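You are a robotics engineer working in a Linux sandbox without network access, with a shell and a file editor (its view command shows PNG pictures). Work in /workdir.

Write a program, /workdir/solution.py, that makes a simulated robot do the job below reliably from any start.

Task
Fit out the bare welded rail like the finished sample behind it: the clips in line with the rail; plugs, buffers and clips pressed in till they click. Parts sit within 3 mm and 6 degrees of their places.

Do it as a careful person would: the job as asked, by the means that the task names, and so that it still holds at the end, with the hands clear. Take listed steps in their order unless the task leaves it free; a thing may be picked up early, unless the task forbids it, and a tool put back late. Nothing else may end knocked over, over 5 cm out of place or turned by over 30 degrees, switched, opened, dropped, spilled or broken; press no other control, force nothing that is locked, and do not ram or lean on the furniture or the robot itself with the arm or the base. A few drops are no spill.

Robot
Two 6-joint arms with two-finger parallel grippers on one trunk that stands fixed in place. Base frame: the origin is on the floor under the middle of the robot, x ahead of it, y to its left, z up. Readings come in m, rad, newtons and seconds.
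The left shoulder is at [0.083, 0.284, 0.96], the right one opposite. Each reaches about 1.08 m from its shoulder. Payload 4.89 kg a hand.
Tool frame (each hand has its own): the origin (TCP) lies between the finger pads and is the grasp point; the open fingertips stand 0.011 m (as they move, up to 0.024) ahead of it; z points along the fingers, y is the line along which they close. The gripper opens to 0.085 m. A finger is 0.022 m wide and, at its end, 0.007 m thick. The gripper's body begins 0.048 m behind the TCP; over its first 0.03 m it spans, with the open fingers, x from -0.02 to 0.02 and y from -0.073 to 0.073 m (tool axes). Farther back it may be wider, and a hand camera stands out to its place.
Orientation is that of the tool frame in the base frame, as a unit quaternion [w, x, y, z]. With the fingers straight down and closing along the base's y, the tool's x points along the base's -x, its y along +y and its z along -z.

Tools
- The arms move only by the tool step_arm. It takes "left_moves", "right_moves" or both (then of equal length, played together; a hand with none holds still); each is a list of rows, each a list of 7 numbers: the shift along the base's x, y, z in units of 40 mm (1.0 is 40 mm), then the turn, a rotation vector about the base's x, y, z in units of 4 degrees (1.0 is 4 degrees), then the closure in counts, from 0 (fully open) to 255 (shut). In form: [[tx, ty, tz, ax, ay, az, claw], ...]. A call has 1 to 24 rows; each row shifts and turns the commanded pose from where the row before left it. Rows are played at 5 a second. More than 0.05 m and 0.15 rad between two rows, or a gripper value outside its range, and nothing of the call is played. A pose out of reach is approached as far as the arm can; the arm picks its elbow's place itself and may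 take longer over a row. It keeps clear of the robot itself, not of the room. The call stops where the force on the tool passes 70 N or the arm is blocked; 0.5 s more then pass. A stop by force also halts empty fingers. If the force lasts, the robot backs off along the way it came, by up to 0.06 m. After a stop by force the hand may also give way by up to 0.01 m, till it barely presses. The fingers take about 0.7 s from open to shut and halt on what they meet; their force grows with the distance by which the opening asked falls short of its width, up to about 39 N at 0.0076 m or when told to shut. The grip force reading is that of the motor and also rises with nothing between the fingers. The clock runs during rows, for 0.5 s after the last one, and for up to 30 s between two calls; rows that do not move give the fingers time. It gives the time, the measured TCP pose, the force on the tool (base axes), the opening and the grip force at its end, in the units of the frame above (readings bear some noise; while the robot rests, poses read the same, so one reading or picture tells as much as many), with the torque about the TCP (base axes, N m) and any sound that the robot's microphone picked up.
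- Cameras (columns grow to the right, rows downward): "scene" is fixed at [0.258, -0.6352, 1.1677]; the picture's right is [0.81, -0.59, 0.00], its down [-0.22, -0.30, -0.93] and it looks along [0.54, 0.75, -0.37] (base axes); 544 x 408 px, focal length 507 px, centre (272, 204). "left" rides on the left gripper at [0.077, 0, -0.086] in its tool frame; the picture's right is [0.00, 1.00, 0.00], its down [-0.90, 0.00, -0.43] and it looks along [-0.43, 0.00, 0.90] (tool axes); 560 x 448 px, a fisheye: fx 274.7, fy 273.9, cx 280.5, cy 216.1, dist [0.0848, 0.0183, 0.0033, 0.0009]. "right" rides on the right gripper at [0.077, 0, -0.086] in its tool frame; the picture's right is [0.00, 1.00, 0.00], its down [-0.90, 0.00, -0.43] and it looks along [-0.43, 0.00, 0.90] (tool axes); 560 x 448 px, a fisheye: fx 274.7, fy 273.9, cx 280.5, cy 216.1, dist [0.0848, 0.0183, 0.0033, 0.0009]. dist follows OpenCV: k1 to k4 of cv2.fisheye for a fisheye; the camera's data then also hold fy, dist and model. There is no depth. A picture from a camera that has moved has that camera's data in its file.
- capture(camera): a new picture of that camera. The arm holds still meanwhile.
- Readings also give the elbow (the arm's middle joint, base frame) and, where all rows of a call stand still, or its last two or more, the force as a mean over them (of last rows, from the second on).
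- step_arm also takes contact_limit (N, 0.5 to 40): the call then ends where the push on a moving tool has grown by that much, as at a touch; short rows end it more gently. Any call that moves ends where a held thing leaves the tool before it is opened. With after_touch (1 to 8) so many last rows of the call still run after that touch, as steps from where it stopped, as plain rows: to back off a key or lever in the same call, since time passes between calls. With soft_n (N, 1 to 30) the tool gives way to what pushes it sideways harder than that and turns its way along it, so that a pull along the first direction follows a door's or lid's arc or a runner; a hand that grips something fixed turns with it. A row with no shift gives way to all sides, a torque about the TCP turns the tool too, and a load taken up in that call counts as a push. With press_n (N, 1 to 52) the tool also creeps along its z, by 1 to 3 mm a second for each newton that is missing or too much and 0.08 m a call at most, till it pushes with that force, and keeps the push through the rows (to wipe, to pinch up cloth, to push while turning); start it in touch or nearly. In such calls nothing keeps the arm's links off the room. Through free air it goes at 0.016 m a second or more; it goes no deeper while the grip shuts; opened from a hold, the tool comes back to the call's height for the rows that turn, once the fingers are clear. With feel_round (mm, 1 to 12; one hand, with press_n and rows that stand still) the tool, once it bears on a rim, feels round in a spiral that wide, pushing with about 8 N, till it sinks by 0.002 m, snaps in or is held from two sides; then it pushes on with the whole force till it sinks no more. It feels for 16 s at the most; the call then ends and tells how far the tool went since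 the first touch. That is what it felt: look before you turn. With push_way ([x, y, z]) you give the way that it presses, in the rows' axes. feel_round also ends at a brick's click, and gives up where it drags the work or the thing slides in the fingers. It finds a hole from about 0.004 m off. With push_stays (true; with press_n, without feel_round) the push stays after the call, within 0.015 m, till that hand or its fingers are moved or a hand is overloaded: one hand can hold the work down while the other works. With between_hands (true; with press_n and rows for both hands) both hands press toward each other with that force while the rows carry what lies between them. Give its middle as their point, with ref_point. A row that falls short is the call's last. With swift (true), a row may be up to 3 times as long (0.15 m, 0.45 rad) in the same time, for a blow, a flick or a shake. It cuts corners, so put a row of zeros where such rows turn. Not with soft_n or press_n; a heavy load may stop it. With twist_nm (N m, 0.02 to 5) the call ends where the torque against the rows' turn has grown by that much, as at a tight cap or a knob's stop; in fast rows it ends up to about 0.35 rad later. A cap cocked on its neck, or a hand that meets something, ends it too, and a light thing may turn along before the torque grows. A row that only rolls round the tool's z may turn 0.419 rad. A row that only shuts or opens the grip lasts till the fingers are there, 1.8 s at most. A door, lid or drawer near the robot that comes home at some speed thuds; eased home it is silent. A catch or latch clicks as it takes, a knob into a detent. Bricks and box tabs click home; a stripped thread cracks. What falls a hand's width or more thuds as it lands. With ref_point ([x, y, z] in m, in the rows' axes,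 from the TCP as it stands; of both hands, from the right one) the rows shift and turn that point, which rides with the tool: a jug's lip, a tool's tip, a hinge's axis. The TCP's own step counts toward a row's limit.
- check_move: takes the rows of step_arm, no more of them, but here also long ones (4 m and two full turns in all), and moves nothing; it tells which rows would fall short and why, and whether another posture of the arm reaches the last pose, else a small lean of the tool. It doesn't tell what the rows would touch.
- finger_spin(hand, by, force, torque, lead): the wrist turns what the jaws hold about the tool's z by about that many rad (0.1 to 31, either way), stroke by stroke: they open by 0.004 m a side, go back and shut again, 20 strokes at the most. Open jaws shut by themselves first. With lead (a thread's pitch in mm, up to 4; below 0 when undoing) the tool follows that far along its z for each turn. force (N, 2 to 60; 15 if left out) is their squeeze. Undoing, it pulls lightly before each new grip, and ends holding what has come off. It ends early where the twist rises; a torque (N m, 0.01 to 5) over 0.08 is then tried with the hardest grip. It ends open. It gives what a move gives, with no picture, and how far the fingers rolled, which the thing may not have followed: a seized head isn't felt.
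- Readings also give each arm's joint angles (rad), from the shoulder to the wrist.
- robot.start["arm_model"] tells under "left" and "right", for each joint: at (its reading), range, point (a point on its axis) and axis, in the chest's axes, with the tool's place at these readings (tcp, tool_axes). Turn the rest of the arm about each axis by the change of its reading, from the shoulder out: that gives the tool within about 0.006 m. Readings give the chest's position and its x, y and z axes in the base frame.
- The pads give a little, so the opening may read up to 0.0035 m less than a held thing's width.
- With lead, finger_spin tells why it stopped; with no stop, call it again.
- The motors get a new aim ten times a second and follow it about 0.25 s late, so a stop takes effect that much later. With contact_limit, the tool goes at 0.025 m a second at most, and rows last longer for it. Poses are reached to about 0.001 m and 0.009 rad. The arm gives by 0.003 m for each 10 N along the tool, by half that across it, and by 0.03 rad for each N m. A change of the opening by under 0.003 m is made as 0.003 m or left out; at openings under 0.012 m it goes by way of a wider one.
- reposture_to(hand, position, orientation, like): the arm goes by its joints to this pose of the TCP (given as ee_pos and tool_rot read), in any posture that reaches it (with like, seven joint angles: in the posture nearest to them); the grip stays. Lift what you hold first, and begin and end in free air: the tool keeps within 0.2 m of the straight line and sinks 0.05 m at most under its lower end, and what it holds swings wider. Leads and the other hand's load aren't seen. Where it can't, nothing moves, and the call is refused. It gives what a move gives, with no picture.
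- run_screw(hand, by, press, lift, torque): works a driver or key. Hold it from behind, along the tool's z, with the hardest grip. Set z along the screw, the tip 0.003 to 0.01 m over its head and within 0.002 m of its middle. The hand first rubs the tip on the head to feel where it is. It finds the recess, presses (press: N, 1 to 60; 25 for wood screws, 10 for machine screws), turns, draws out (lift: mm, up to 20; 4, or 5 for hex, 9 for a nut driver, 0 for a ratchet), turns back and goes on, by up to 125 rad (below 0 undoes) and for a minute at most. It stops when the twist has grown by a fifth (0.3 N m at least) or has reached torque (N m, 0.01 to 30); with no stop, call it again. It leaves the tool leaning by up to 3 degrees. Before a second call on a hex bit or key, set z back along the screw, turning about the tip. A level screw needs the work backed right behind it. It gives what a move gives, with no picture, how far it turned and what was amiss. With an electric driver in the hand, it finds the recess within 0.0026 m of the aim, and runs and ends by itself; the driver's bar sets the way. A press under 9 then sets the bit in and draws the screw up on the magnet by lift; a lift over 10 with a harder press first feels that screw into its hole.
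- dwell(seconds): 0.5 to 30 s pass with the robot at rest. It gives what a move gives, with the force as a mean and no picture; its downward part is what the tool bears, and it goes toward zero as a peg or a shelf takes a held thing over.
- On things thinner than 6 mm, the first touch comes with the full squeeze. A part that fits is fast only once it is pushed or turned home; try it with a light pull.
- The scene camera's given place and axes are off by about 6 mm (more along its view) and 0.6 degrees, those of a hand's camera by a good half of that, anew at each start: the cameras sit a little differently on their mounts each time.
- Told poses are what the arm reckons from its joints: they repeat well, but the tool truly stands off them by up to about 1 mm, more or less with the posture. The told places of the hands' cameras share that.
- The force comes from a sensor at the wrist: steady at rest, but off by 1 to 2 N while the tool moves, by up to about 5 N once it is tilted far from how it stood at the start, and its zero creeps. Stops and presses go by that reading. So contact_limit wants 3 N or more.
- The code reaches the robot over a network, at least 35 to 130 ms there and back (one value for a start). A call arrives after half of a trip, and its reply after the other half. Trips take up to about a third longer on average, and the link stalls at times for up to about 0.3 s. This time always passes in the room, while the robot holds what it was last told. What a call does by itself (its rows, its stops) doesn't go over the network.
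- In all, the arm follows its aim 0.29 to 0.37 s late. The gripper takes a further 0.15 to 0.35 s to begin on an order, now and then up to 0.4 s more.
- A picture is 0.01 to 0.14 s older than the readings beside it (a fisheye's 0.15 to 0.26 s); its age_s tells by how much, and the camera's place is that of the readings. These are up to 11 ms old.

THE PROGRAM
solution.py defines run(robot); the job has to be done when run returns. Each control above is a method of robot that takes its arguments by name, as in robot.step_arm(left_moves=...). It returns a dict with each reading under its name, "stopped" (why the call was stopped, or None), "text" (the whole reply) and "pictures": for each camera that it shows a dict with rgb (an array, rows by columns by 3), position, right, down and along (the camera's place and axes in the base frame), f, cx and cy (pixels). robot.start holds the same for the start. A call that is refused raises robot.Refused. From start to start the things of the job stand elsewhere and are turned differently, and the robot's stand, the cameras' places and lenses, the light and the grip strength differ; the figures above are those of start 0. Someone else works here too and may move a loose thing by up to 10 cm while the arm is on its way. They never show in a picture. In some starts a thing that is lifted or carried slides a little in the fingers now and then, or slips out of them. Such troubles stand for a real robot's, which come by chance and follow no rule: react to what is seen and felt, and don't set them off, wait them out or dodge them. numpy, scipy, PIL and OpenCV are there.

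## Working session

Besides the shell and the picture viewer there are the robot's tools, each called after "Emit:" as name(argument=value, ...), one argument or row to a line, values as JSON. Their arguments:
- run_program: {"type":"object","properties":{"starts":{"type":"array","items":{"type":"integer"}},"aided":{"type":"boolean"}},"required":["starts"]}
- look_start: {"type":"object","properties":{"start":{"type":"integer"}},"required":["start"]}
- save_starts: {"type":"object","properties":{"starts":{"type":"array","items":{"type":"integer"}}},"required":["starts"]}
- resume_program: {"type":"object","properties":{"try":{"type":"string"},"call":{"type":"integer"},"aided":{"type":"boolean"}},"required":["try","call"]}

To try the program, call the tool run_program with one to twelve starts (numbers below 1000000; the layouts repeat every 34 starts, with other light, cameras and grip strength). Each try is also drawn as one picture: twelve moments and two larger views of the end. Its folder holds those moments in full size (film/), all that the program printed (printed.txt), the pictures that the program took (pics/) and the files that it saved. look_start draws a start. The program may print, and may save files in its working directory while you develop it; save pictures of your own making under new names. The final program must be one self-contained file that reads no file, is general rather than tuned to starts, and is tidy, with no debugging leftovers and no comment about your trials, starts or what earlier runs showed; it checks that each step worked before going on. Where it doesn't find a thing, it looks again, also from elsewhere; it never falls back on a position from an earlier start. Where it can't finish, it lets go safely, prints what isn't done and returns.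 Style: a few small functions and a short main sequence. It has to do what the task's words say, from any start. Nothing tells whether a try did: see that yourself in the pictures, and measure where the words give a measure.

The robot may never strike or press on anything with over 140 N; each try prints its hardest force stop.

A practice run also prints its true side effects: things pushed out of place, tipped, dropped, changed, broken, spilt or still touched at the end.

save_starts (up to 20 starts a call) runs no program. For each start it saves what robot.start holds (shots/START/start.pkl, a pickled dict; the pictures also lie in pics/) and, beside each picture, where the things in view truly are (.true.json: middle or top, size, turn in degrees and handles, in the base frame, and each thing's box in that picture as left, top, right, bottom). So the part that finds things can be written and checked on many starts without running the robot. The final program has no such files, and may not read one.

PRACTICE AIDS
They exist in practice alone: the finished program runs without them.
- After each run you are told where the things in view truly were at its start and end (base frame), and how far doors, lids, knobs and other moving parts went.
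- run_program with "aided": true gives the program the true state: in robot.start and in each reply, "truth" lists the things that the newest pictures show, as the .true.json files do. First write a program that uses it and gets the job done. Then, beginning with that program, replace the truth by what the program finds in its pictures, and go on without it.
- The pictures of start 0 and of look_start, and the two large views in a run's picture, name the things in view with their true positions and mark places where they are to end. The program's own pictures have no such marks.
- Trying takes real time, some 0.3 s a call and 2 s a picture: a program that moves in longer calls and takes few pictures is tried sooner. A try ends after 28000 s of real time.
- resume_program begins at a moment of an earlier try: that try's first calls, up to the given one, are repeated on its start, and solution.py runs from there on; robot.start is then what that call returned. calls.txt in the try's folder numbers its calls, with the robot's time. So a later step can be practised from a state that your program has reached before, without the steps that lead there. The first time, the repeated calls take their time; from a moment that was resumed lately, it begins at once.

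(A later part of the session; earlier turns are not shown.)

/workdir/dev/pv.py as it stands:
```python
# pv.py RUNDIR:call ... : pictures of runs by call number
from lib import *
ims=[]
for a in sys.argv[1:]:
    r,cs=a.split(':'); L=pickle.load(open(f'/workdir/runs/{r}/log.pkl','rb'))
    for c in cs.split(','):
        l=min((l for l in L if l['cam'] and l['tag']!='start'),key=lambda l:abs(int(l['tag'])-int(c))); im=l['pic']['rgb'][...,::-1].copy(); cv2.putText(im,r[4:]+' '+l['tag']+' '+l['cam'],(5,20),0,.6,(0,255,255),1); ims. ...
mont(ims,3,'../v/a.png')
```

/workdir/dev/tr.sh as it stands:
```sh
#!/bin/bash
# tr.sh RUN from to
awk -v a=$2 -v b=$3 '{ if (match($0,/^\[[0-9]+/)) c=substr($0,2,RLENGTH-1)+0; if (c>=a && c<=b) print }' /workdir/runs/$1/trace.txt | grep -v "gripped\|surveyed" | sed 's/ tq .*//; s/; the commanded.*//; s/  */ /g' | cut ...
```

Emit:
run_program(
  starts=[133,70,78,68,86,95],
  aided=true,
)

```text
start 133: the program ran to its end; ended at 1078 s after 542 calls; force stops 0; side effects: none; picture: runs/019_start133/film.png
truly, at the start (base frame, m): welded rail middle [0.824, 0.006, 0.79], turned 177.0 degrees; collar bush middle [0.658, -0.212, 0.763], turned 143.0 degrees; collar bush middle [0.881, -0.175, 0.763], turned 138.0 degrees; tube plug middle [0.865, -0.088, 0.751], turned -171.0 degrees; rubber buffer middle [0.607, 0.257, 0.751], turned -50.0 degrees; cable clip middle [0.827, 0.168, 0.749], turned -21.0 degrees; tube plug middle [0.693, -0.311, 0.751], turned -5.0 degrees; rubber buffer middle [0.901, 0.139, 0.751], turned 21.0 degrees; cable clip middle [0.811, 0.102, 0.749], turned 115.0 degrees; bush block middle [0.7, -0.1, 0.761], turned -90.0 degrees; clip block middle [0.7, 0.2, 0.749], turned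 -90.0 degrees
truly, at the end (base frame, m): welded rail middle [0.823, 0.01, 0.79], turned 178.0 degrees; collar bush middle [0.713, 0.012, 0.767], turned 142.0 degrees; collar bush middle [0.89, 0.007, 0.767], turned 132.0 degrees; tube plug middle [0.653, 0.014, 0.838], turned 178.0 degrees; rubber buffer middle [0.757, 0.011, 0.784], turned 114.0 degrees; cable clip middle [0.933, 0.007, 0.785], turned -2.0 degrees; tube plug middle [0.993, 0.005, 0.813], turned 88.0 degrees; rubber buffer middle [0.845, 0.009, 0.784], turned 90.0 degrees; cable clip middle [0.801, 0.01, 0.785], turned 178.0 degrees
[27] Trouble: the right arm did not arrive: test drop
[46] Trouble: test drop plug
[234] Trouble: test drop clip
[273] Trouble: the left arm did not arrive: test drop
[284] Trouble: missed the clip
[542] The rail is fitted out like the sample.
[542] END t=1078 cpu=222

start 70: the program ran to its end; ended at 1513 s after 624 calls; force stops 0; side effects: none; picture: runs/019_start70/film.png
truly, at the start (base frame, m): welded rail middle [0.87, 0.035, 0.79], turned -95.0 degrees; collar bush middle [0.7, -0.356, 0.763], turned 127.0 degrees; collar bush middle [0.634, -0.279, 0.763], turned -34.0 degrees; tube plug middle [0.767, 0.026, 0.751], turned -81.0 degrees; rubber buffer middle [0.708, 0.04, 0.751], turned -152.0 degrees; cable clip middle [0.767, 0.255, 0.763], turned -93.0 degrees; tube plug middle [0.657, -0.195, 0.751], turned -13.0 degrees; rubber buffer middle [0.769, -0.116, 0.751], turned -65.0 degrees; cable clip middle [0.765, 0.205, 0.763], turned -93.0 degrees; bush block middle [0.7, -0.1, 0.761], turned -90.0 degrees; clip block middle [0.769, 0.28, 0.749], turned -93.0 degrees
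truly, at the end (base frame, m): welded rail middle [0.869, 0.036, 0.79], turned -95.0 degrees; collar bush middle [0.861, -0.074, 0.767], turned 93.0 degrees; collar bush middle [0.875, 0.101, 0.767], turned -52.0 degrees; tube plug middle [0.855, -0.134, 0.838], turned -95.0 degrees; rubber buffer middle [0.871, 0.058, 0.784], turned 117.0 degrees; cable clip middle [0.868, 0.014, 0.785], turned -94.0 degrees; tube plug middle [0.883, 0.205, 0.813], turned -95.0 degrees; rubber buffer middle [0.864, -0.03, 0.784], turned 157.0 degrees; cable clip middle [0.878, 0.145, 0.785], turned -94.0 degrees
[26] Trouble: the left arm did not arrive: test drop
[73] Trouble: missed the plug
[89] Trouble: missed the plug
[97] Trouble: the plug is no longer where it was
[112] Trouble: missed the plug
[132] Trouble: missed the plug
[154] Trouble: missed the plug
[177] Trouble: missed the plug
[195] Trouble: missed the plug
[210] Trouble: missed the plug
[235] Trouble: missed the plug
[252] Trouble: the plug is no longer where it was
[273] Trouble: missed the plug
[303] Trouble: missed the plug
[323] Trouble: missed the plug
[337] Trouble: missed the plug
[357] Trouble: missed the plug
[375] Trouble: missed the plug
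[504] Trouble: the left arm did not arrive: test drop
[624] The rail is fitted out like the sample.
[624] END t=1513 cpu=354

start 78: the program ran to its end; ended at 2953 s after 1107 calls; force stops 0; side effects: none; picture: runs/019_start78/film.png
truly, at the start (base frame, m): welded rail middle [0.868, -0.113, 0.79], turned 77.0 degrees; collar bush middle [0.748, -0.081, 0.763], turned 174.0 degrees; collar bush middle [0.66, -0.38, 0.763], turned 103.0 degrees; tube plug middle [0.727, -0.321, 0.751], turned 68.0 degrees; rubber buffer middle [0.649, 0.145, 0.751], turned -23.0 degrees; cable clip middle [0.802, 0.134, 0.749], turned 21.0 degrees; tube plug middle [0.684, -0.25, 0.751], turned -60.0 degrees; rubber buffer middle [0.7, -0.035, 0.751], turned -8.0 degrees; cable clip middle [0.714, 0.009, 0.749], turned 95.0 degrees; clip block middle [0.7, 0.15, 0.749], turned -90.0 degrees; bush block middle [0.7, -0.15, 0.761], turned -90.0 degrees
truly, at the end (base frame, m): welded rail middle [0.872, -0.113, 0.79], turned 90.0 degrees; collar bush middle [0.873, -0.179, 0.767], turned 98.0 degrees; collar bush middle [0.872, -0.003, 0.767], turned -32.0 degrees; tube plug middle [0.872, -0.283, 0.813], turned 90.0 degrees; rubber buffer middle [0.872, -0.047, 0.784], turned -94.0 degrees; cable clip middle [0.872, -0.223, 0.785], turned 90.0 degrees; tube plug middle [0.872, 0.057, 0.838], turned 0.0 degrees; rubber buffer middle [0.872, -0.135, 0.784], turned -153.0 degrees; cable clip middle [0.872, -0.091, 0.785], turned -90.0 degrees
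[56] Trouble: the left arm did not arrive: test drop
[133] Trouble: test drop clip
[168] Trouble: the left arm did not arrive: test drop
[303] Trouble: the left arm did not arrive: test drop
[325] Trouble: test drop buffer
[401] Trouble: the clip is stuck to something heavy
[579] Trouble: the bush does not go into its hole
[596] Trouble: the right arm did not arrive: None
[606] Trouble: the clip is no longer where it was
[619] Trouble: the clip is no longer where it was
[625] Trouble: the rail is not where it was seen
[652] Trouble: the rail has moved
[669] Trouble: the clip is no longer where it was
[890] Trouble: the bush does not go into its hole
[909] Trouble: the clip is no longer where it was
[916] Trouble: the rail is not where it was seen
[918] Trouble: the rail is not where it was seen
[922] Trouble: the rail is not where it was seen
[983] Trouble: the bush is no longer where it was
[1105] Giving up: the search found nothing more
[1107] Not done: clip
[1107] END t=2953 cpu=1018

start 68: the program ran to its end; ended at 1619 s after 523 calls; force stops 0; side effects: none; picture: runs/019_start68/film.png
truly, at the start (base frame, m): welded rail middle [0.93, 0.092, 0.79], turned 101.0 degrees; collar bush middle [0.882, -0.151, 0.763], turned -55.0 degrees; collar bush middle [0.723, 0.162, 0.763], turned -54.0 degrees; tube plug middle [0.721, -0.323, 0.751], turned -160.0 degrees; rubber buffer middle [0.772, 0.039, 0.751], turned -125.0 degrees; cable clip middle [0.786, 0.285, 0.763], turned -66.0 degrees; tube plug middle [0.757, -0.192, 0.751], turned 114.0 degrees; rubber buffer middle [0.753, 0.116, 0.751], turned 93.0 degrees; cable clip middle [0.806, 0.239, 0.763], turned -66.0 degrees; clip block middle [0.776, 0.308, 0.749], turned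 -66.0 degrees; bush block middle [0.75, -0.05, 0.761], turned -90.0 degrees
truly, at the end (base frame, m): welded rail middle [0.928, 0.09, 0.79], turned 102.0 degrees; collar bush middle [0.942, 0.025, 0.767], turned 147.0 degrees; collar bush middle [0.907, 0.198, 0.767], turned 20.0 degrees; tube plug middle [0.963, -0.076, 0.813], turned 11.0 degrees; rubber buffer middle [0.933, 0.069, 0.784], turned -155.0 degrees; cable clip middle [1.046, 0.043, 0.749], turned 7.0 degrees; tube plug middle [0.894, 0.257, 0.838], turned 101.0 degrees; rubber buffer middle [0.915, 0.155, 0.784], turned 68.0 degrees; cable clip middle [0.924, 0.112, 0.785], turned -78.0 degrees
[23] Trouble: missed the plug
[78] Trouble: the right arm did not arrive: stopped in row 11 (right hand):
[131] Trouble: the left arm did not arrive: test drop
[158] Trouble: test drop clip
[185] Trouble: the clip is no longer where it was
[231] Trouble: test drop clip
[245] Trouble: the clip is no longer where it was
[288] Trouble: the left arm did not arrive: test drop
[391] Trouble: the right arm did not arrive: stopped in row 3 (right hand): 
[421] Trouble: the right arm did not arrive: stopped in row 6 (right hand): 
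[521] Giving up: the search found nothing more
[523] Not done: clip
[523] END t=1619 cpu=579

start 86: the program ran to its end; ended at 934 s after 398 calls; force stops 0; side effects: none; picture: runs/019_start86/film.png
truly, at the start (base frame, m): welded rail middle [0.896, 0.161, 0.79], turned 104.0 degrees; collar bush middle [0.781, 0.078, 0.763], turned -146.0 degrees; collar bush middle [0.904, -0.214, 0.763], turned 117.0 degrees; tube plug middle [0.738, -0.193, 0.751], turned 55.0 degrees; rubber buffer middle [0.679, 0.108, 0.751], turned -45.0 degrees; cable clip middle [0.707, 0.267, 0.763], turned -80.0 degrees; tube plug middle [0.744, -0.128, 0.751], turned 0.0 degrees; rubber buffer middle [0.729, 0.133, 0.751], turned -128.0 degrees; cable clip middle [0.716, 0.218, 0.763], turned -80.0 degrees; clip block middle [0.702, 0.291, 0.749], turned -80.0 degrees; bush block middle [0.7, 0.0, 0.761], turned -90.0 degrees
truly, at the end (base frame, m): welded rail middle [0.894, 0.163, 0.79], turned 104.0 degrees; collar bush middle [0.91, 0.099, 0.767], turned -60.0 degrees; collar bush middle [0.868, 0.27, 0.767], turned -91.0 degrees; tube plug middle [0.935, -0.002, 0.813], turned 104.0 degrees; rubber buffer middle [0.878, 0.227, 0.784], turned 146.0 degrees; cable clip middle [0.921, 0.056, 0.785], turned -76.0 degrees; tube plug middle [0.853, 0.328, 0.838], turned 14.0 degrees; rubber buffer middle [0.899, 0.142, 0.784], turned -120.0 degrees; cable clip middle [0.889, 0.184, 0.785], turned -76.0 degrees; clip block middle [0.702, 0.292, 0.749], turned -79.0 degrees
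[81] Trouble: the left arm did not arrive: test drop
[123] Trouble: the left arm did not arrive: test drop
[275] Trouble: the left arm did not arrive: test drop
[294] Trouble: the left arm did not arrive: test drop
[312] Trouble: the right arm did not arrive: test drop
[398] The rail is fitted out like the sample.
[398] END t=934 cpu=262

start 95: the program ran to its end; ended at 1263 s after 451 calls; force stops 0; side effects: none; picture: runs/019_start95/film.png
truly, at the start (base frame, m): welded rail middle [0.904, 0.081, 0.79], turned -95.0 degrees; collar bush middle [0.664, -0.021, 0.763], turned 88.0 degrees; collar bush middle [0.706, -0.236, 0.763], turned -94.0 degrees; tube plug middle [0.771, 0.083, 0.751], turned 123.0 degrees; rubber buffer middle [0.702, 0.327, 0.751], turned -169.0 degrees; cable clip middle [0.738, 0.249, 0.763], turned -89.0 degrees; tube plug middle [0.749, -0.167, 0.751], turned 136.0 degrees; rubber buffer middle [0.794, 0.198, 0.751], turned -111.0 degrees; cable clip middle [0.738, 0.199, 0.763], turned -89.0 degrees; bush block middle [0.75, -0.05, 0.761], turned -90.0 degrees; clip block middle [0.737, 0.274, 0.749], turned -89.0 degrees
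truly, at the end (base frame, m): welded rail middle [0.902, 0.08, 0.79], turned -95.0 degrees; collar bush middle [0.907, 0.146, 0.767], turned 47.0 degrees; collar bush middle [0.892, -0.03, 0.767], turned -112.0 degrees; tube plug middle [0.916, 0.249, 0.813], turned 85.0 degrees; rubber buffer middle [0.896, 0.014, 0.784], turned 164.0 degrees; cable clip middle [0.9, 0.058, 0.785], turned -94.0 degrees; tube plug middle [0.966, -0.087, 0.751], turned -2.0 degrees; rubber buffer middle [0.903, 0.102, 0.784], turned -64.0 degrees; cable clip middle [0.911, 0.189, 0.785], turned -95.0 degrees; clip block middle [0.737, 0.274, 0.749], turned -89.0 degrees
[27] Trouble: the left arm did not arrive: test drop
[59] Trouble: the left arm did not arrive: test drop
[119] Trouble: the right arm did not arrive: test drop
[137] Trouble: the right arm did not arrive: test drop
[156] Trouble: test drop plug
[225] Trouble: no way to take the plug
[241] Trouble: missed the buffer
[449] Giving up: the search found nothing more
[451] Not done: plug
[451] END t=1263 cpu=426
```

```bash
cd /workdir; bash dev/tr.sh 019_start78 300 680; grep -h lifted runs/019_*/trace.txt | sed 's/.*load=//' | tr -d '[]' | awk '{print $3}' | sort -n | awk '{a[NR]=$1} END{print NR, a[1],a[2],a[3],a[4],a[5],a[int(NR/2)],a[NR]}'
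```

```text
[301 702s] lifted load=[ 0.1 0.1 -0.5]
DROP buffer path
Trouble: the left arm did not arrive: test drop
[310 727s] sighted [0, 1, 4, 5] [ 866.1 -111.9 780.5] 76.7 err [0.1 1.1 0.5] y77 t0
[313 747s] hover buffer [678.5 -43.8 751. ] tilt 90 x 140 err [-1.5 -1.8 0. ] y-39 t90
[313 747s] move left cost 2.1 pick az 50 lean -37 -> [66. 0. 0.] [881.3 -47.7] az -28 lean 53 short 5.0
[320 761s] lifted load=[-0.2 0. -1. ]
DROP buffer hover
Trouble: test drop buffer
[337 797s] sighted [0, 1, 5] [ 866.3 -112.1 780.3] 76.7 err [0.3 0.9 0.3] y77 t0
[340 828s] hover buffer [877.2 -64.9 791.3] tilt 90 x -17 err [-0.8 0.1 0.3] y164 t90
[340 828s] move right cost 8.6 pick az 75 lean 24 -> None [640. 0.] az -268 lean 24 short 0.0
[347 860s] lifted load=[-0.5 -0.4 -1.3]
[355 885s] hover buffer [640.7 -3.5 751. ] tilt 90 x 2 err [-0.3 0.5 0. ] y-178 t90
[355 885s] move left cost 2.1 pick az -88 lean -37 -> [66. 0. 0.] [881.5 -47.9] az -28 lean 53 short 5.0
[362 897s] lifted load=[-0.3 -0.1 -0.9]
[365 904s] sighted [0, 1, 3, 4, 5] [ 865.6 -113.5 778.7] 76.5 err [-0.4 -0.5 -1.3] y77 t0
[365 904s] held err [-0.6 -0.4 -0.8] y-107 t1
[371 912s] peck [0. 0.] depth 5.8 off [0.1 0.1] f [-0.2 0.1 -0.3]
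[381 934s] touch right az 17 lean 24 height 3.1
[383 936s] pressed [-0.5 -1.4 12.4] click True
[393 976s] hover clip [867.6 -95.1 787.7] tilt 90 x 1 err [-4.4 -3.1 2.7] y-104 t0
[393 976s] move right cost 7.6 pick az 90 lean 24 -> None [640. -40.] az 60 lean 24 short 0.0
[400 994s] lifted load=[-0.4 0.5 -8.4]
Trouble: the clip is stuck to something heavy
[407 1014s] sighted [] [ 865.6 -113.5 778.7] 76.5 err [-3.4 -1.5 -1.3] y90 t0
[421 1110s] hover bush [ 658.4 -379. 763. ] tilt 0 x 3 err [-1.6 1. 0. ] y103 t0
[421 1110s] move right cost 0.1 pick az 3 lean -0 -> [-66. -0. -0.] [ 850.2 -177.7] az 32 lean -0 short 0.0
[428 1123s] lifted load=[-0.3 0. -0.8]
[430 1127s] sighted [] [ 865.6 -113.5 778.7] 76.5 err [-3.4 -1.5 -1.3] y90 t0
[430 1127s] held err [-1.3 0.3 -0.4] y132 t0
[437 1136s] peck [0. 0.] depth -1.4 off [ 0.4 -0.2] f [ 0.2 -0.1 1. ]
[440 1140s] peck [-1.4 0. ] depth -1.5 off [ 0. -0.1] f [0.5 0.1 1.4]
[446 1146s] peck [1.4 0. ] depth -1.4 off [0.3 0.4] f [ 0.6 -0.1 1.2]
Trouble: the bush does not go into its hole
[593 1330s] sighted [] [ 865.6 -113.5 778.7] 76.5 err [-3.4 -1.5 -1.3] y90 t0
Trouble: the right arm did not arrive: None
[603 1393s] sighted [3] [ 859.4 -105.9 780. ] 76.5 err [-11.6 6.1 -0. ] y90 t0
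Trouble: the clip is no longer where it was
[614 1447s] sighted [] [ 859.4 -105.9 780. ] 76.5 err [-11.6 6.1 -0. ] y90 t0
Trouble: the clip is no longer where it was
Trouble: the rail is not where it was seen
[627 1523s] sighted [] [ 859.4 -105.9 780. ] 76.5 err [-11.6 6.1 -0. ] y90 t0
[643 1618s] hover bush [746.5 -80.9 763. ] tilt 0 x -1 err [-1.5 0.1 0. ] y174 t0
[643 1618s] move right cost 0.1 pick az 14 lean -0 -> [-66. -0. -0.] [ 844. -170.1] az 62 lean -0 short 0.0
[650 1632s] lifted load=[ 0.2 -0.2 -1.4]
Trouble: the rail has moved
[665 1673s] sighted [] [ 859.4 -105.9 780. ] 76.5 err [-11.6 6.1 -0. ] y90 t0
Trouble: the clip is no longer where it was
104 -8.4 -2.1 -2. -1.8 -1.7 -0.8 0.3
```

View /workdir/runs/019_start78/film.png

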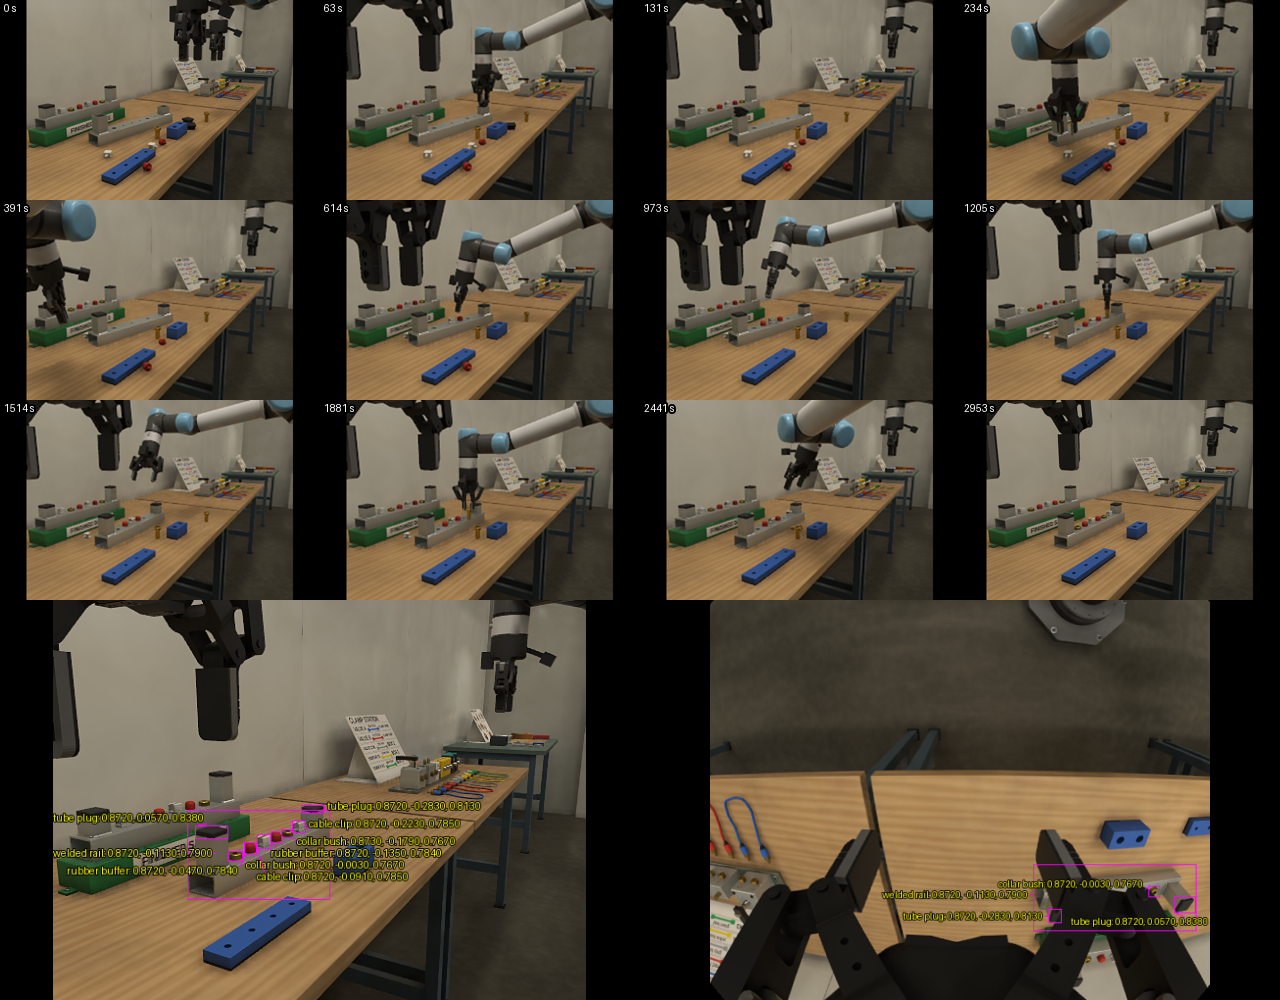

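```bash
cd /workdir; bash dev/tr.sh 019_start70 14 400 | grep -v sighted; grep gripped runs/019_start70/trace.txt | head -18 | cut -c1-90; cd dev; python3 pv.py 019_start78:365 019_start70:30,68,84,107,127,150,172,205
```

```text
[17 49s] hover plug [ 657.4 -194.5 751.2] tilt 0 x -12 err [0.4 0.5 0.2] y-13 t0
[17 49s] move left cost 0.1 pick az -12 lean 12 -> [-170. 0. 35.] [884.4 205.9] az -5 lean 12 short 0.0
[24 61s] lifted load=[-0.4 0.1 -0.6]
DROP plug path
Trouble: the left arm did not arrive: test drop
[35 98s] hover plug [766.4 26.4 751.2] tilt 0 x 99 err [-0.6 0.4 0.2] y-81 t0
[35 98s] move right cost 0.1 pick az 9 lean 12 -> [170. 0. 60.] [ 855.8 -134.4] az -5 lean 12 short 0.0
[42 112s] lifted load=[ 0.2 0.2 -0.5]
[44 114s] held err [-0.5 0.3 -0.5] y-95 t1
[51 124s] peck [0. 0.] depth 11.5 off [0.5 0.2] f [ 0.4 -0.3 0. ]
[57 131s] pressed [-0.9 -0.8 34.5] click True
[64 143s] hover plug [748.9 154.5 751.2] tilt 0 x 26 err [ 1.9 -1.5 0.2] y118 t180
[67 157s] hover plug [742.7 155.1 751.2] tilt 0 x 29 err [-4.3 -0.9 0.2] y118 t180
[67 157s] move left cost 0.1 pick az 29 lean 12 -> [-170. 0. 35.] [884.4 205.3] az -5 lean 12 short 0.0
Trouble: missed the plug
[83 198s] hover plug [749.8 152.9 751.2] tilt 0 x 26 
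[83 198s] move left cost 0.4 pick az -244 lean 12 -> [-170. 0. 35.] [886. 205.8] az -5 lean 12 short 0.0
Trouble: missed the plug
Trouble: the plug is no longer where it was
[106 249s] hover plug [747.2 160.6 751.2] tilt 0 x 26 err [0.2 3.6 0.2] y118 t180
[106 249s] move left cost 0.5 pick az -64 lean -12 -> [-170. 0. 35.] [887.1 206. ] az 85 lean -12 short 0.0
Trouble: missed the plug
[122 304s] hover plug [751.3 159.8 751.2] tilt 0 x 27 err [3.3 2.8 0.2] y118 t180
[124 316s] hover plug [746.9 161.6 751.2] tilt 0 x 23 err [-1.1 4.6 0.2] y118 t180
[126 325s] hover plug [751.4 159.7 751.2] tilt 0 x 26 err [3.4 2.7 0.2] y118 t180
[126 325s] move left cost 1.5 pick az -64 lean 24 -> [-170. 0. 35.] [885. 204.9] az -5 lean 24 short 0.0
Trouble: missed the plug
[142 378s] hover plug [750.7 157.2 751.2] tilt 180 x 27 
[145 391s] hover plug [753.7 155.1 751.2] tilt 0 x 24 
[148 402s] hover plug [752.9 157.5 751.2] tilt 0 x 26 
[148 402s] move left cost 0.7 pick az -244 lean -37 -> [-170. 0. 35.] [885. 205.2] az 85 lean -37 short 0.0
Trouble: missed the plug
[164 444s] hover plug [751.3 157.3 751.2] tilt 180 x 27 
[167 457s] hover plug [754.4 155.2 751.2] tilt 0 x 24 
[170 469s] hover plug [753.8 157.2 751.2] tilt 0 x 25 
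[170 469s] move left cost 1.8 pick az -245 lean -12 -> [-170. 0. 35.] [886.1 205.7] az 85 lean -12 short 0.0
Trouble: missed the plug
[189 522s] hover plug [754.9 156.9 751.2] tilt 0 x 24 err [ 1.9 -0.1 0.2] y115 t180
[189 522s] move left cost 1.2 pick az -66 lean -37 -> [-170. 0. 35.] [886.4 205. ] az 85 lean -37 short 0.0
Trouble: missed the plug
[205 571s] hover plug [757.6 154.2 751.2] tilt 0 x 24 err [ 3.6 -2.8 0.2] y116 t180
[207 575s] hover plug [757.8 154.1 751.2] tilt 0 x 21 err [ 3.8 -2.9 0.2] y116 t180
[207 575s] move left cost 1.2 pick az -249 lean 37 -> [-170. 0. 35.] [885.3 204.4] az -6 lean 37 short 0.0
Trouble: missed the plug
[222 622s] hover plug [759.8 154.4 751.2] tilt 0 x 25 err [ 3.8 -2.6 0.2] y118 t180
[225 637s] hover plug [759.4 159.6 751.2] tilt 0 x 28 err [3.4 2.6 0.2] y118 t180
[228 650s] hover plug [759.2 153.8 751.2] tilt 0 x 25 err [ 3.2 -3.2 0.2] y118 t180
[228 650s] move left cost 1.6 pick az -155 lean -12 -> [-170. 0. 35.] [885.7 206.4] az 85 lean -12 short 0.0
Trouble: missed the plug
Trouble: the plug is no longer where it was
[260 741s] hover plug [756.8 152.9 751.2] tilt 180 x 30 err [-1.2 -0.1 0.2] y119 t180
[264 756s] hover plug [759.8 151.7 751.2] tilt 0 x 29 err [ 1.8 -1.3 0.2] y119 t180
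[267 767s] hover plug [758.5 154.6 751.2] tilt 0 x 28 err [0.5 1.6 0.2] y119 t180
[267 767s] move left cost 1.6 pick az 28 lean 37 -> [-170. 0. 35.] [885.1 206. ] az -5 lean 37 short 0.0
Trouble: missed the plug
[281 801s] hover plug [757.3 155.2 751.2] tilt 180 x 29 
[281 801s] move left cost 7.0 pick az -61 lean 12 -> None [640. 80.] az -31 lean 12 short 0.0
[288 815s] lifted load=[-0.1 -0.5 -0.5]
[295 830s] hover plug [641.8 81.5 751.2] tilt 0 x 60 
[297 838s] hover plug [636.4 82. 751.2] tilt 0 x 60 
[297 838s] move left cost 0.1 pick az -30 lean 12 -> [-170. 0. 35.] [885.3 206.3] az -5 lean 12 short 0.0
Trouble: missed the plug
[315 880s] hover plug [642. 81.5 751.2] tilt 0 x 60 err [2. 2.5 0.2] y150 t180
[317 886s] hover plug [638.3 75.2 751.2] tilt 0 x 60 err [-1.7 -3.8 0.2] y150 t180
[317 886s] move left cost 0.2 pick az 60 lean 12 -> [-170. 0. 35.] [886.5 204.8] az -5 lean 12 short 0.0
Trouble: missed the plug
[331 914s] hover plug [641.8 81.6 751.2] tilt 0 x -30 
[334 926s] hover plug [642.5 84. 751.2] tilt 0 x 60 
[334 926s] move left cost 0.3 pick az -120 lean 12 -> [-170. 0. 35.] [886.4 204.2] az -5 lean 12 short 0.0
Trouble: missed the plug
[349 966s] hover plug [642.1 81.8 751.2] tilt 0 x -31 
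[351 971s] hover plug [638.9 77. 751.2] tilt 0 x 60 
[351 971s] move left cost 0.4 pick az 60 lean -12 -> [-170. 0. 35.] [886.7 205.1] az 85 lean -12 short 0.0
Trouble: missed the plug
[367 1010s] hover plug [642.7 81.1 751.2] tilt 0 x 60 err [1.7 2.1 0.2] y150 t180
[369 1017s] hover plug [638.3 80.2 751.2] tilt 0 x 60 err [-2.7 1.2 0.2] y150 t180
[369 1017s] move left cost 0.4 pick az -30 lean -12 -> [-170. 0. 35.] [884.8 205. ] az 85 lean -12 short 0.0
Trouble: missed the plug
[383 1042s] hover plug [638.6 76.2 751.2] tilt 0 x 60 
[385 1046s] hover plug [640.9 79.7 751.2] tilt 180 x -30 
[387 1052s] hover plug [640.6 79.4 751.2] tilt 180 x 60 
[387 1052s] move left cost 4.0 pick az -120 lean -45 -> None [640. 0.] az -60 lean 45 short 0.0
[394 1066s] lifted load=[-0.2 0.5 -0.6]
[23 59s] gripped w 40.0 off [-0.1  0.3  0.6] f [-0.1  0.1 -0.1]
[41 110s] gripped w 40.0 off [ 0.5 -0.7  0.1] f [ 0.9  0.1 -0.5]
[73 169s] gripped w 33.7 off [-0.5 -0.6  0.4] f [0.1 0.  0.5]
[89 210s] gripped w 33.7 off [0.2 0.  0. ] f [0.1 0.6 1.1]
[112 265s] gripped w 33.7 off [-0.7  0.2  0.4] f [0.3 0.8 1.4]
[132 348s] gripped w 33.2 off [-0.1  0.2  0.4] f [0.3 0.1 0.2]
[154 415s] gripped w 33.2 off [0.1 0.3 0.3] f [ 0.1  0.3 -0.5]
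[177 484s] gripped w 33.2 off [ 0.6 -0.4  0.6] f [-0.6 -0.2  0. ]
[195 532s] gripped w 33.2 off [-0.4  0.   1. ] f [-0.4  0.6  0. ]
[210 584s] gripped w 34.1 off [0.1 0.1 0.3] f [-0.4 -0.1  0.1]
[235 670s] gripped w 33.7 off [ 0.6 -0.3  0.8] f [-0.3 -0.3  0.1]
[273 786s] gripped w 33.2 off [ 0.4 -0.1  0.1] f [ 0.3 -0.1 -0.2]
[287 814s] gripped w 40.0 off [0.2 0.9 0.4] f [ 0.  -0.1  0.3]
[303 847s] gripped w 33.2 off [ 0.1 -0.3  0.6] f [ 0.   0.3 -0.3]
[323 896s] gripped w 33.2 off [-0.5 -0.2  0. ] f [ 0.  -0.1 -0.5]
[337 934s] gripped w 33.2 off [ 0.1 -0.2  0.1] f [0.4 0.1 0.1]
[357 982s] gripped w 33.2 off [ 0.4 -0.7 -0.1] f [-0.6  0.1 -0.5]
[375 1026s] gripped w 33.2 off [-0.9 -0.4 -0.3] f [-0.4 -0.1 -0.6]
```

View /workdir/v/a.png

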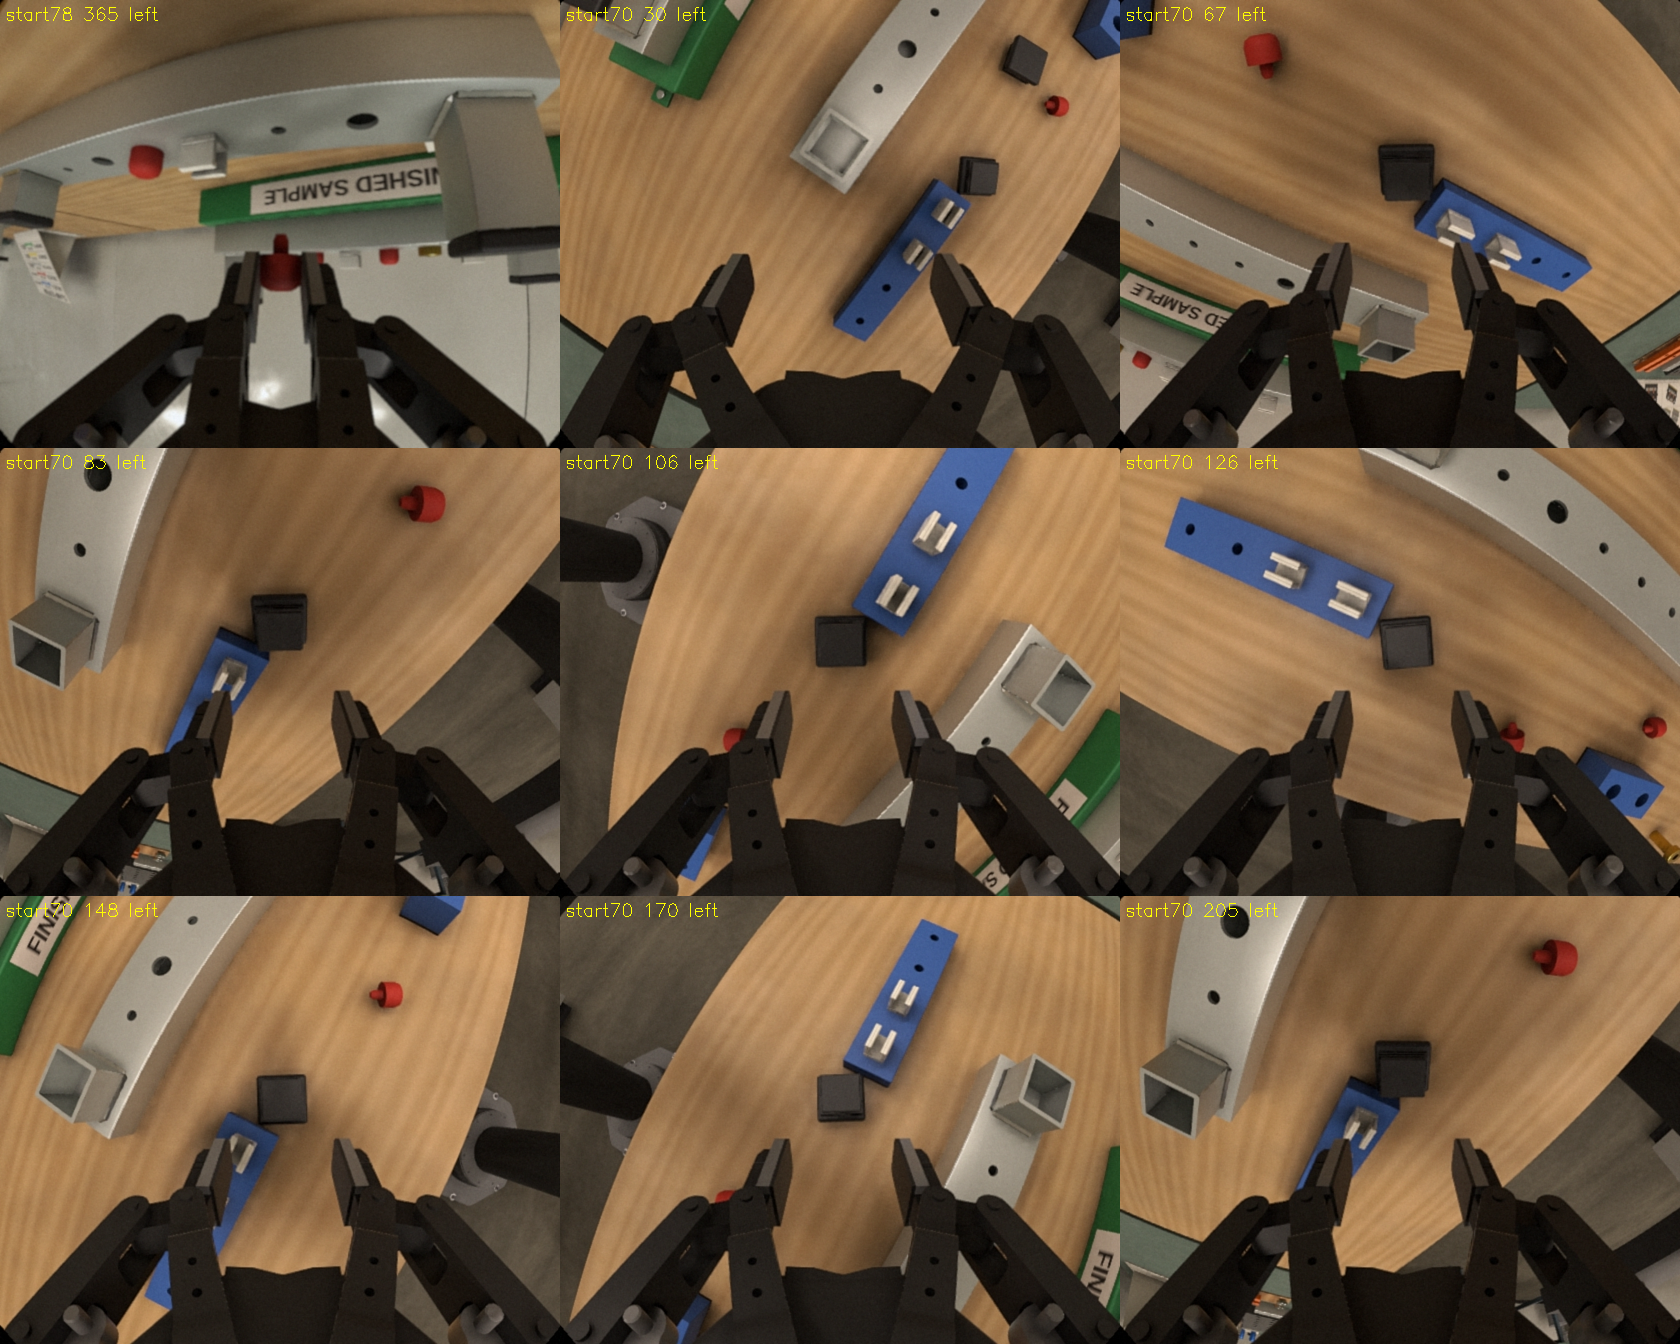

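```bash
cd /workdir; bash dev/tr.sh 019_start68 60 300 | grep -v "sighted\|lifted\|held"; echo; bash dev/tr.sh 019_start95 100 250 | grep -v "sighted\|lifted\|held"; cd dev; python3 pv.py 019_start68:185,235,245,470,500 019_start95:160,225,400,430
```

```text
[62 151s] pressed [-3.1 -1.3 46.6] click True
[70 165s] hover plug [ 720.8 -324.9 751.2] tilt 0 x 20 err [-0.2 -1.9 0.2] y-160 t0
[70 165s] move right cost 0.4 pick az 20 lean 37 -> [-170. 0. 35.] [961.7 -75.7] az 11 lean 37 short 0.0
DROP plug hover
[89 219s] hover plug [ 910.4 -200.3 751.2] tilt 0 x 40 err [-1.6 -1.3 0.2] y-50 t0
[89 219s] move right cost 0.5 pick az -50 lean 37 -> [-170. 0. 35.] [962.1 -75.5] az 11 lean 37 short 0.0
[100 239s] peck [0. 0.] depth -2.5 off [-0. 0.3] f [0.3 0.4 0.8]
[106 246s] peck [-1.4 0. ] depth 10.1 off [0.3 0.3] f [0.4 1.2 2.2]
[113 253s] pressed [-2.4 -0.9 41.3] click True
[122 270s] hover clip [785.2 284.7 763. ] tilt 0 x 115 err [-0.8 -0.3 0. ] y-66 t0
[122 270s] move left cost 0.2 pick az 25 lean 24 -> [22. 0. 0.] [924.9 110.7] az 12 lean 24 short 0.0
DROP clip path
Trouble: the left arm did not arrive: test drop
[147 372s] hover clip [805.6 238.6 763. ] tilt 0 x 114 err [-0.4 -0.4 0. ] y-66 t0
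[147 372s] move left cost 0.2 pick az 24 lean 24 -> [22. 0. 0.] [923.8 111.6] az 12 lean 24 short 0.0
DROP clip hover
Trouble: test drop clip
[180 484s] hover clip [743.4 143. 749. ] tilt 90 x -68 err [ 0.4 -0. 0. ] y-68 t90
[182 502s] hover clip [743.7 143. 749. ] tilt 90 x -67 err [ 0.7 -0. 0. ] y-68 t90
Trouble: the clip is no longer where it was
[202 581s] hover clip [743.5 143.2 749. ] tilt 90 x -69 err [0.5 0.2 0. ] y-68 t90
[204 601s] hover clip [743.8 143.1 749. ] tilt 90 x -67 err [0.8 0.1 0. ] y-68 t90
[204 601s] move left cost 9.6 pick az -225 lean 24 -> None [840. 400.] az 22 lean 24 short 0.0
[219 639s] hover clip [835.5 399.5 749. ] tilt 90 x -161 err [-0.5 -0.5 0. ] y-161 t90
[219 639s] move left cost 1.0 pick az -251 lean -53 -> [22. 0. 0.] [923.9 111.1] az 12 lean 37 short 3.2
DROP clip hover
Trouble: test drop clip
Trouble: the clip is no longer where it was
[268 794s] pressed [-2.9 1.8 29.6] click True
[277 822s] hover buffer [806.5 111.3 751. ] tilt 90 x 179 err [ 0.5 -0.7 0. ] y179 t90
[277 822s] move left cost 2.1 pick az 89 lean -37 -> [66. 0. 0.] [915. 154.5] az -4 lean 53 short 5.0
DROP buffer near
Trouble: the left arm did not arrive: test drop

[102 243s] pressed [-1.8 0.4 45.5] click True
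[110 258s] hover plug [ 749.8 -167.5 751.2] tilt 0 x 46 err [ 0.8 -0.5 0.2] y136 t0
[110 258s] move right cost 0.3 pick az 46 lean 24 -> [170. 0. 60.] [887.5 -90.1] az -5 lean 24 short 0.0
DROP plug path
Trouble: the right arm did not arrive: test drop
[128 303s] hover plug [ 785. -200.3 758.3] tilt 73 x -51 err [-1. -2.3 0.3] y129 t72
[128 303s] move right cost 1.2 pick az 39 lean 24 -> [170. 0. 60.] [889.7 -89.4] az -95 lean -49 short 7.8
DROP plug path
Trouble: the right arm did not arrive: test drop
[147 357s] hover plug [ 840.2 -250. 751.2] tilt 0 x 17 err [ 0.2 -1. 0.2] y17 t0
[147 357s] move right cost 0.2 pick az 17 lean 24 -> [170. 0. 60.] [887.7 -89.6] az -5 lean 24 short 0.0
DROP plug hover
[154 371s] STOP/HEARD None thud
Trouble: test drop plug
[168 418s] hover clip [736.8 249.2 763. ] tilt 0 x 91 err [-1.2 0.2 0. ] y-89 t0
[168 418s] move left cost 0.2 pick az 1 lean 24 -> [22. 0. 0.] [903.2 57.6] az -5 lean 24 short 0.0
[184 449s] peck [0. 0.] depth 2.6 off [-0. -0.4] f [-1.1 0.7 1.6]
[187 453s] peck [-1.4 0. ] depth 7.8 off [ 0.2 -0.4] f [1.2 1.2 0.5]
[192 458s] pressed [ 0.5 0.4 27.7] click True
[199 472s] hover clip [737.5 199.1 763. ] tilt 0 x 90 err [-0.5 0.1 0. ] y-89 t0
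[199 472s] move left cost 1.1 pick az 0 lean 12 -> [-110. -0. -0.] [912.1 189. ] az -5 lean 12 short 0.0
[214 497s] peck [0. 0.] depth 7.9 off [0.4 0.1] f [-0.3 0.1 -0.1]
[218 502s] pressed [-2.8 0.3 21.7] click True
[225 518s] hover plug [966.9 -88.3 751.2] tilt 0 x 88 err [ 0.9 -1.3 0.2] y-2 t0
Trouble: no way to take the plug
[235 584s] hover buffer [794.2 199.1 751. ] tilt 90 x -21 err [0.2 1.1 0. ] y-111 t90
[235 584s] move left cost 3.3 pick az -111 lean 0 -> None [680. 80.] az -90 lean 0 short 0.0
Trouble: missed the buffer
```

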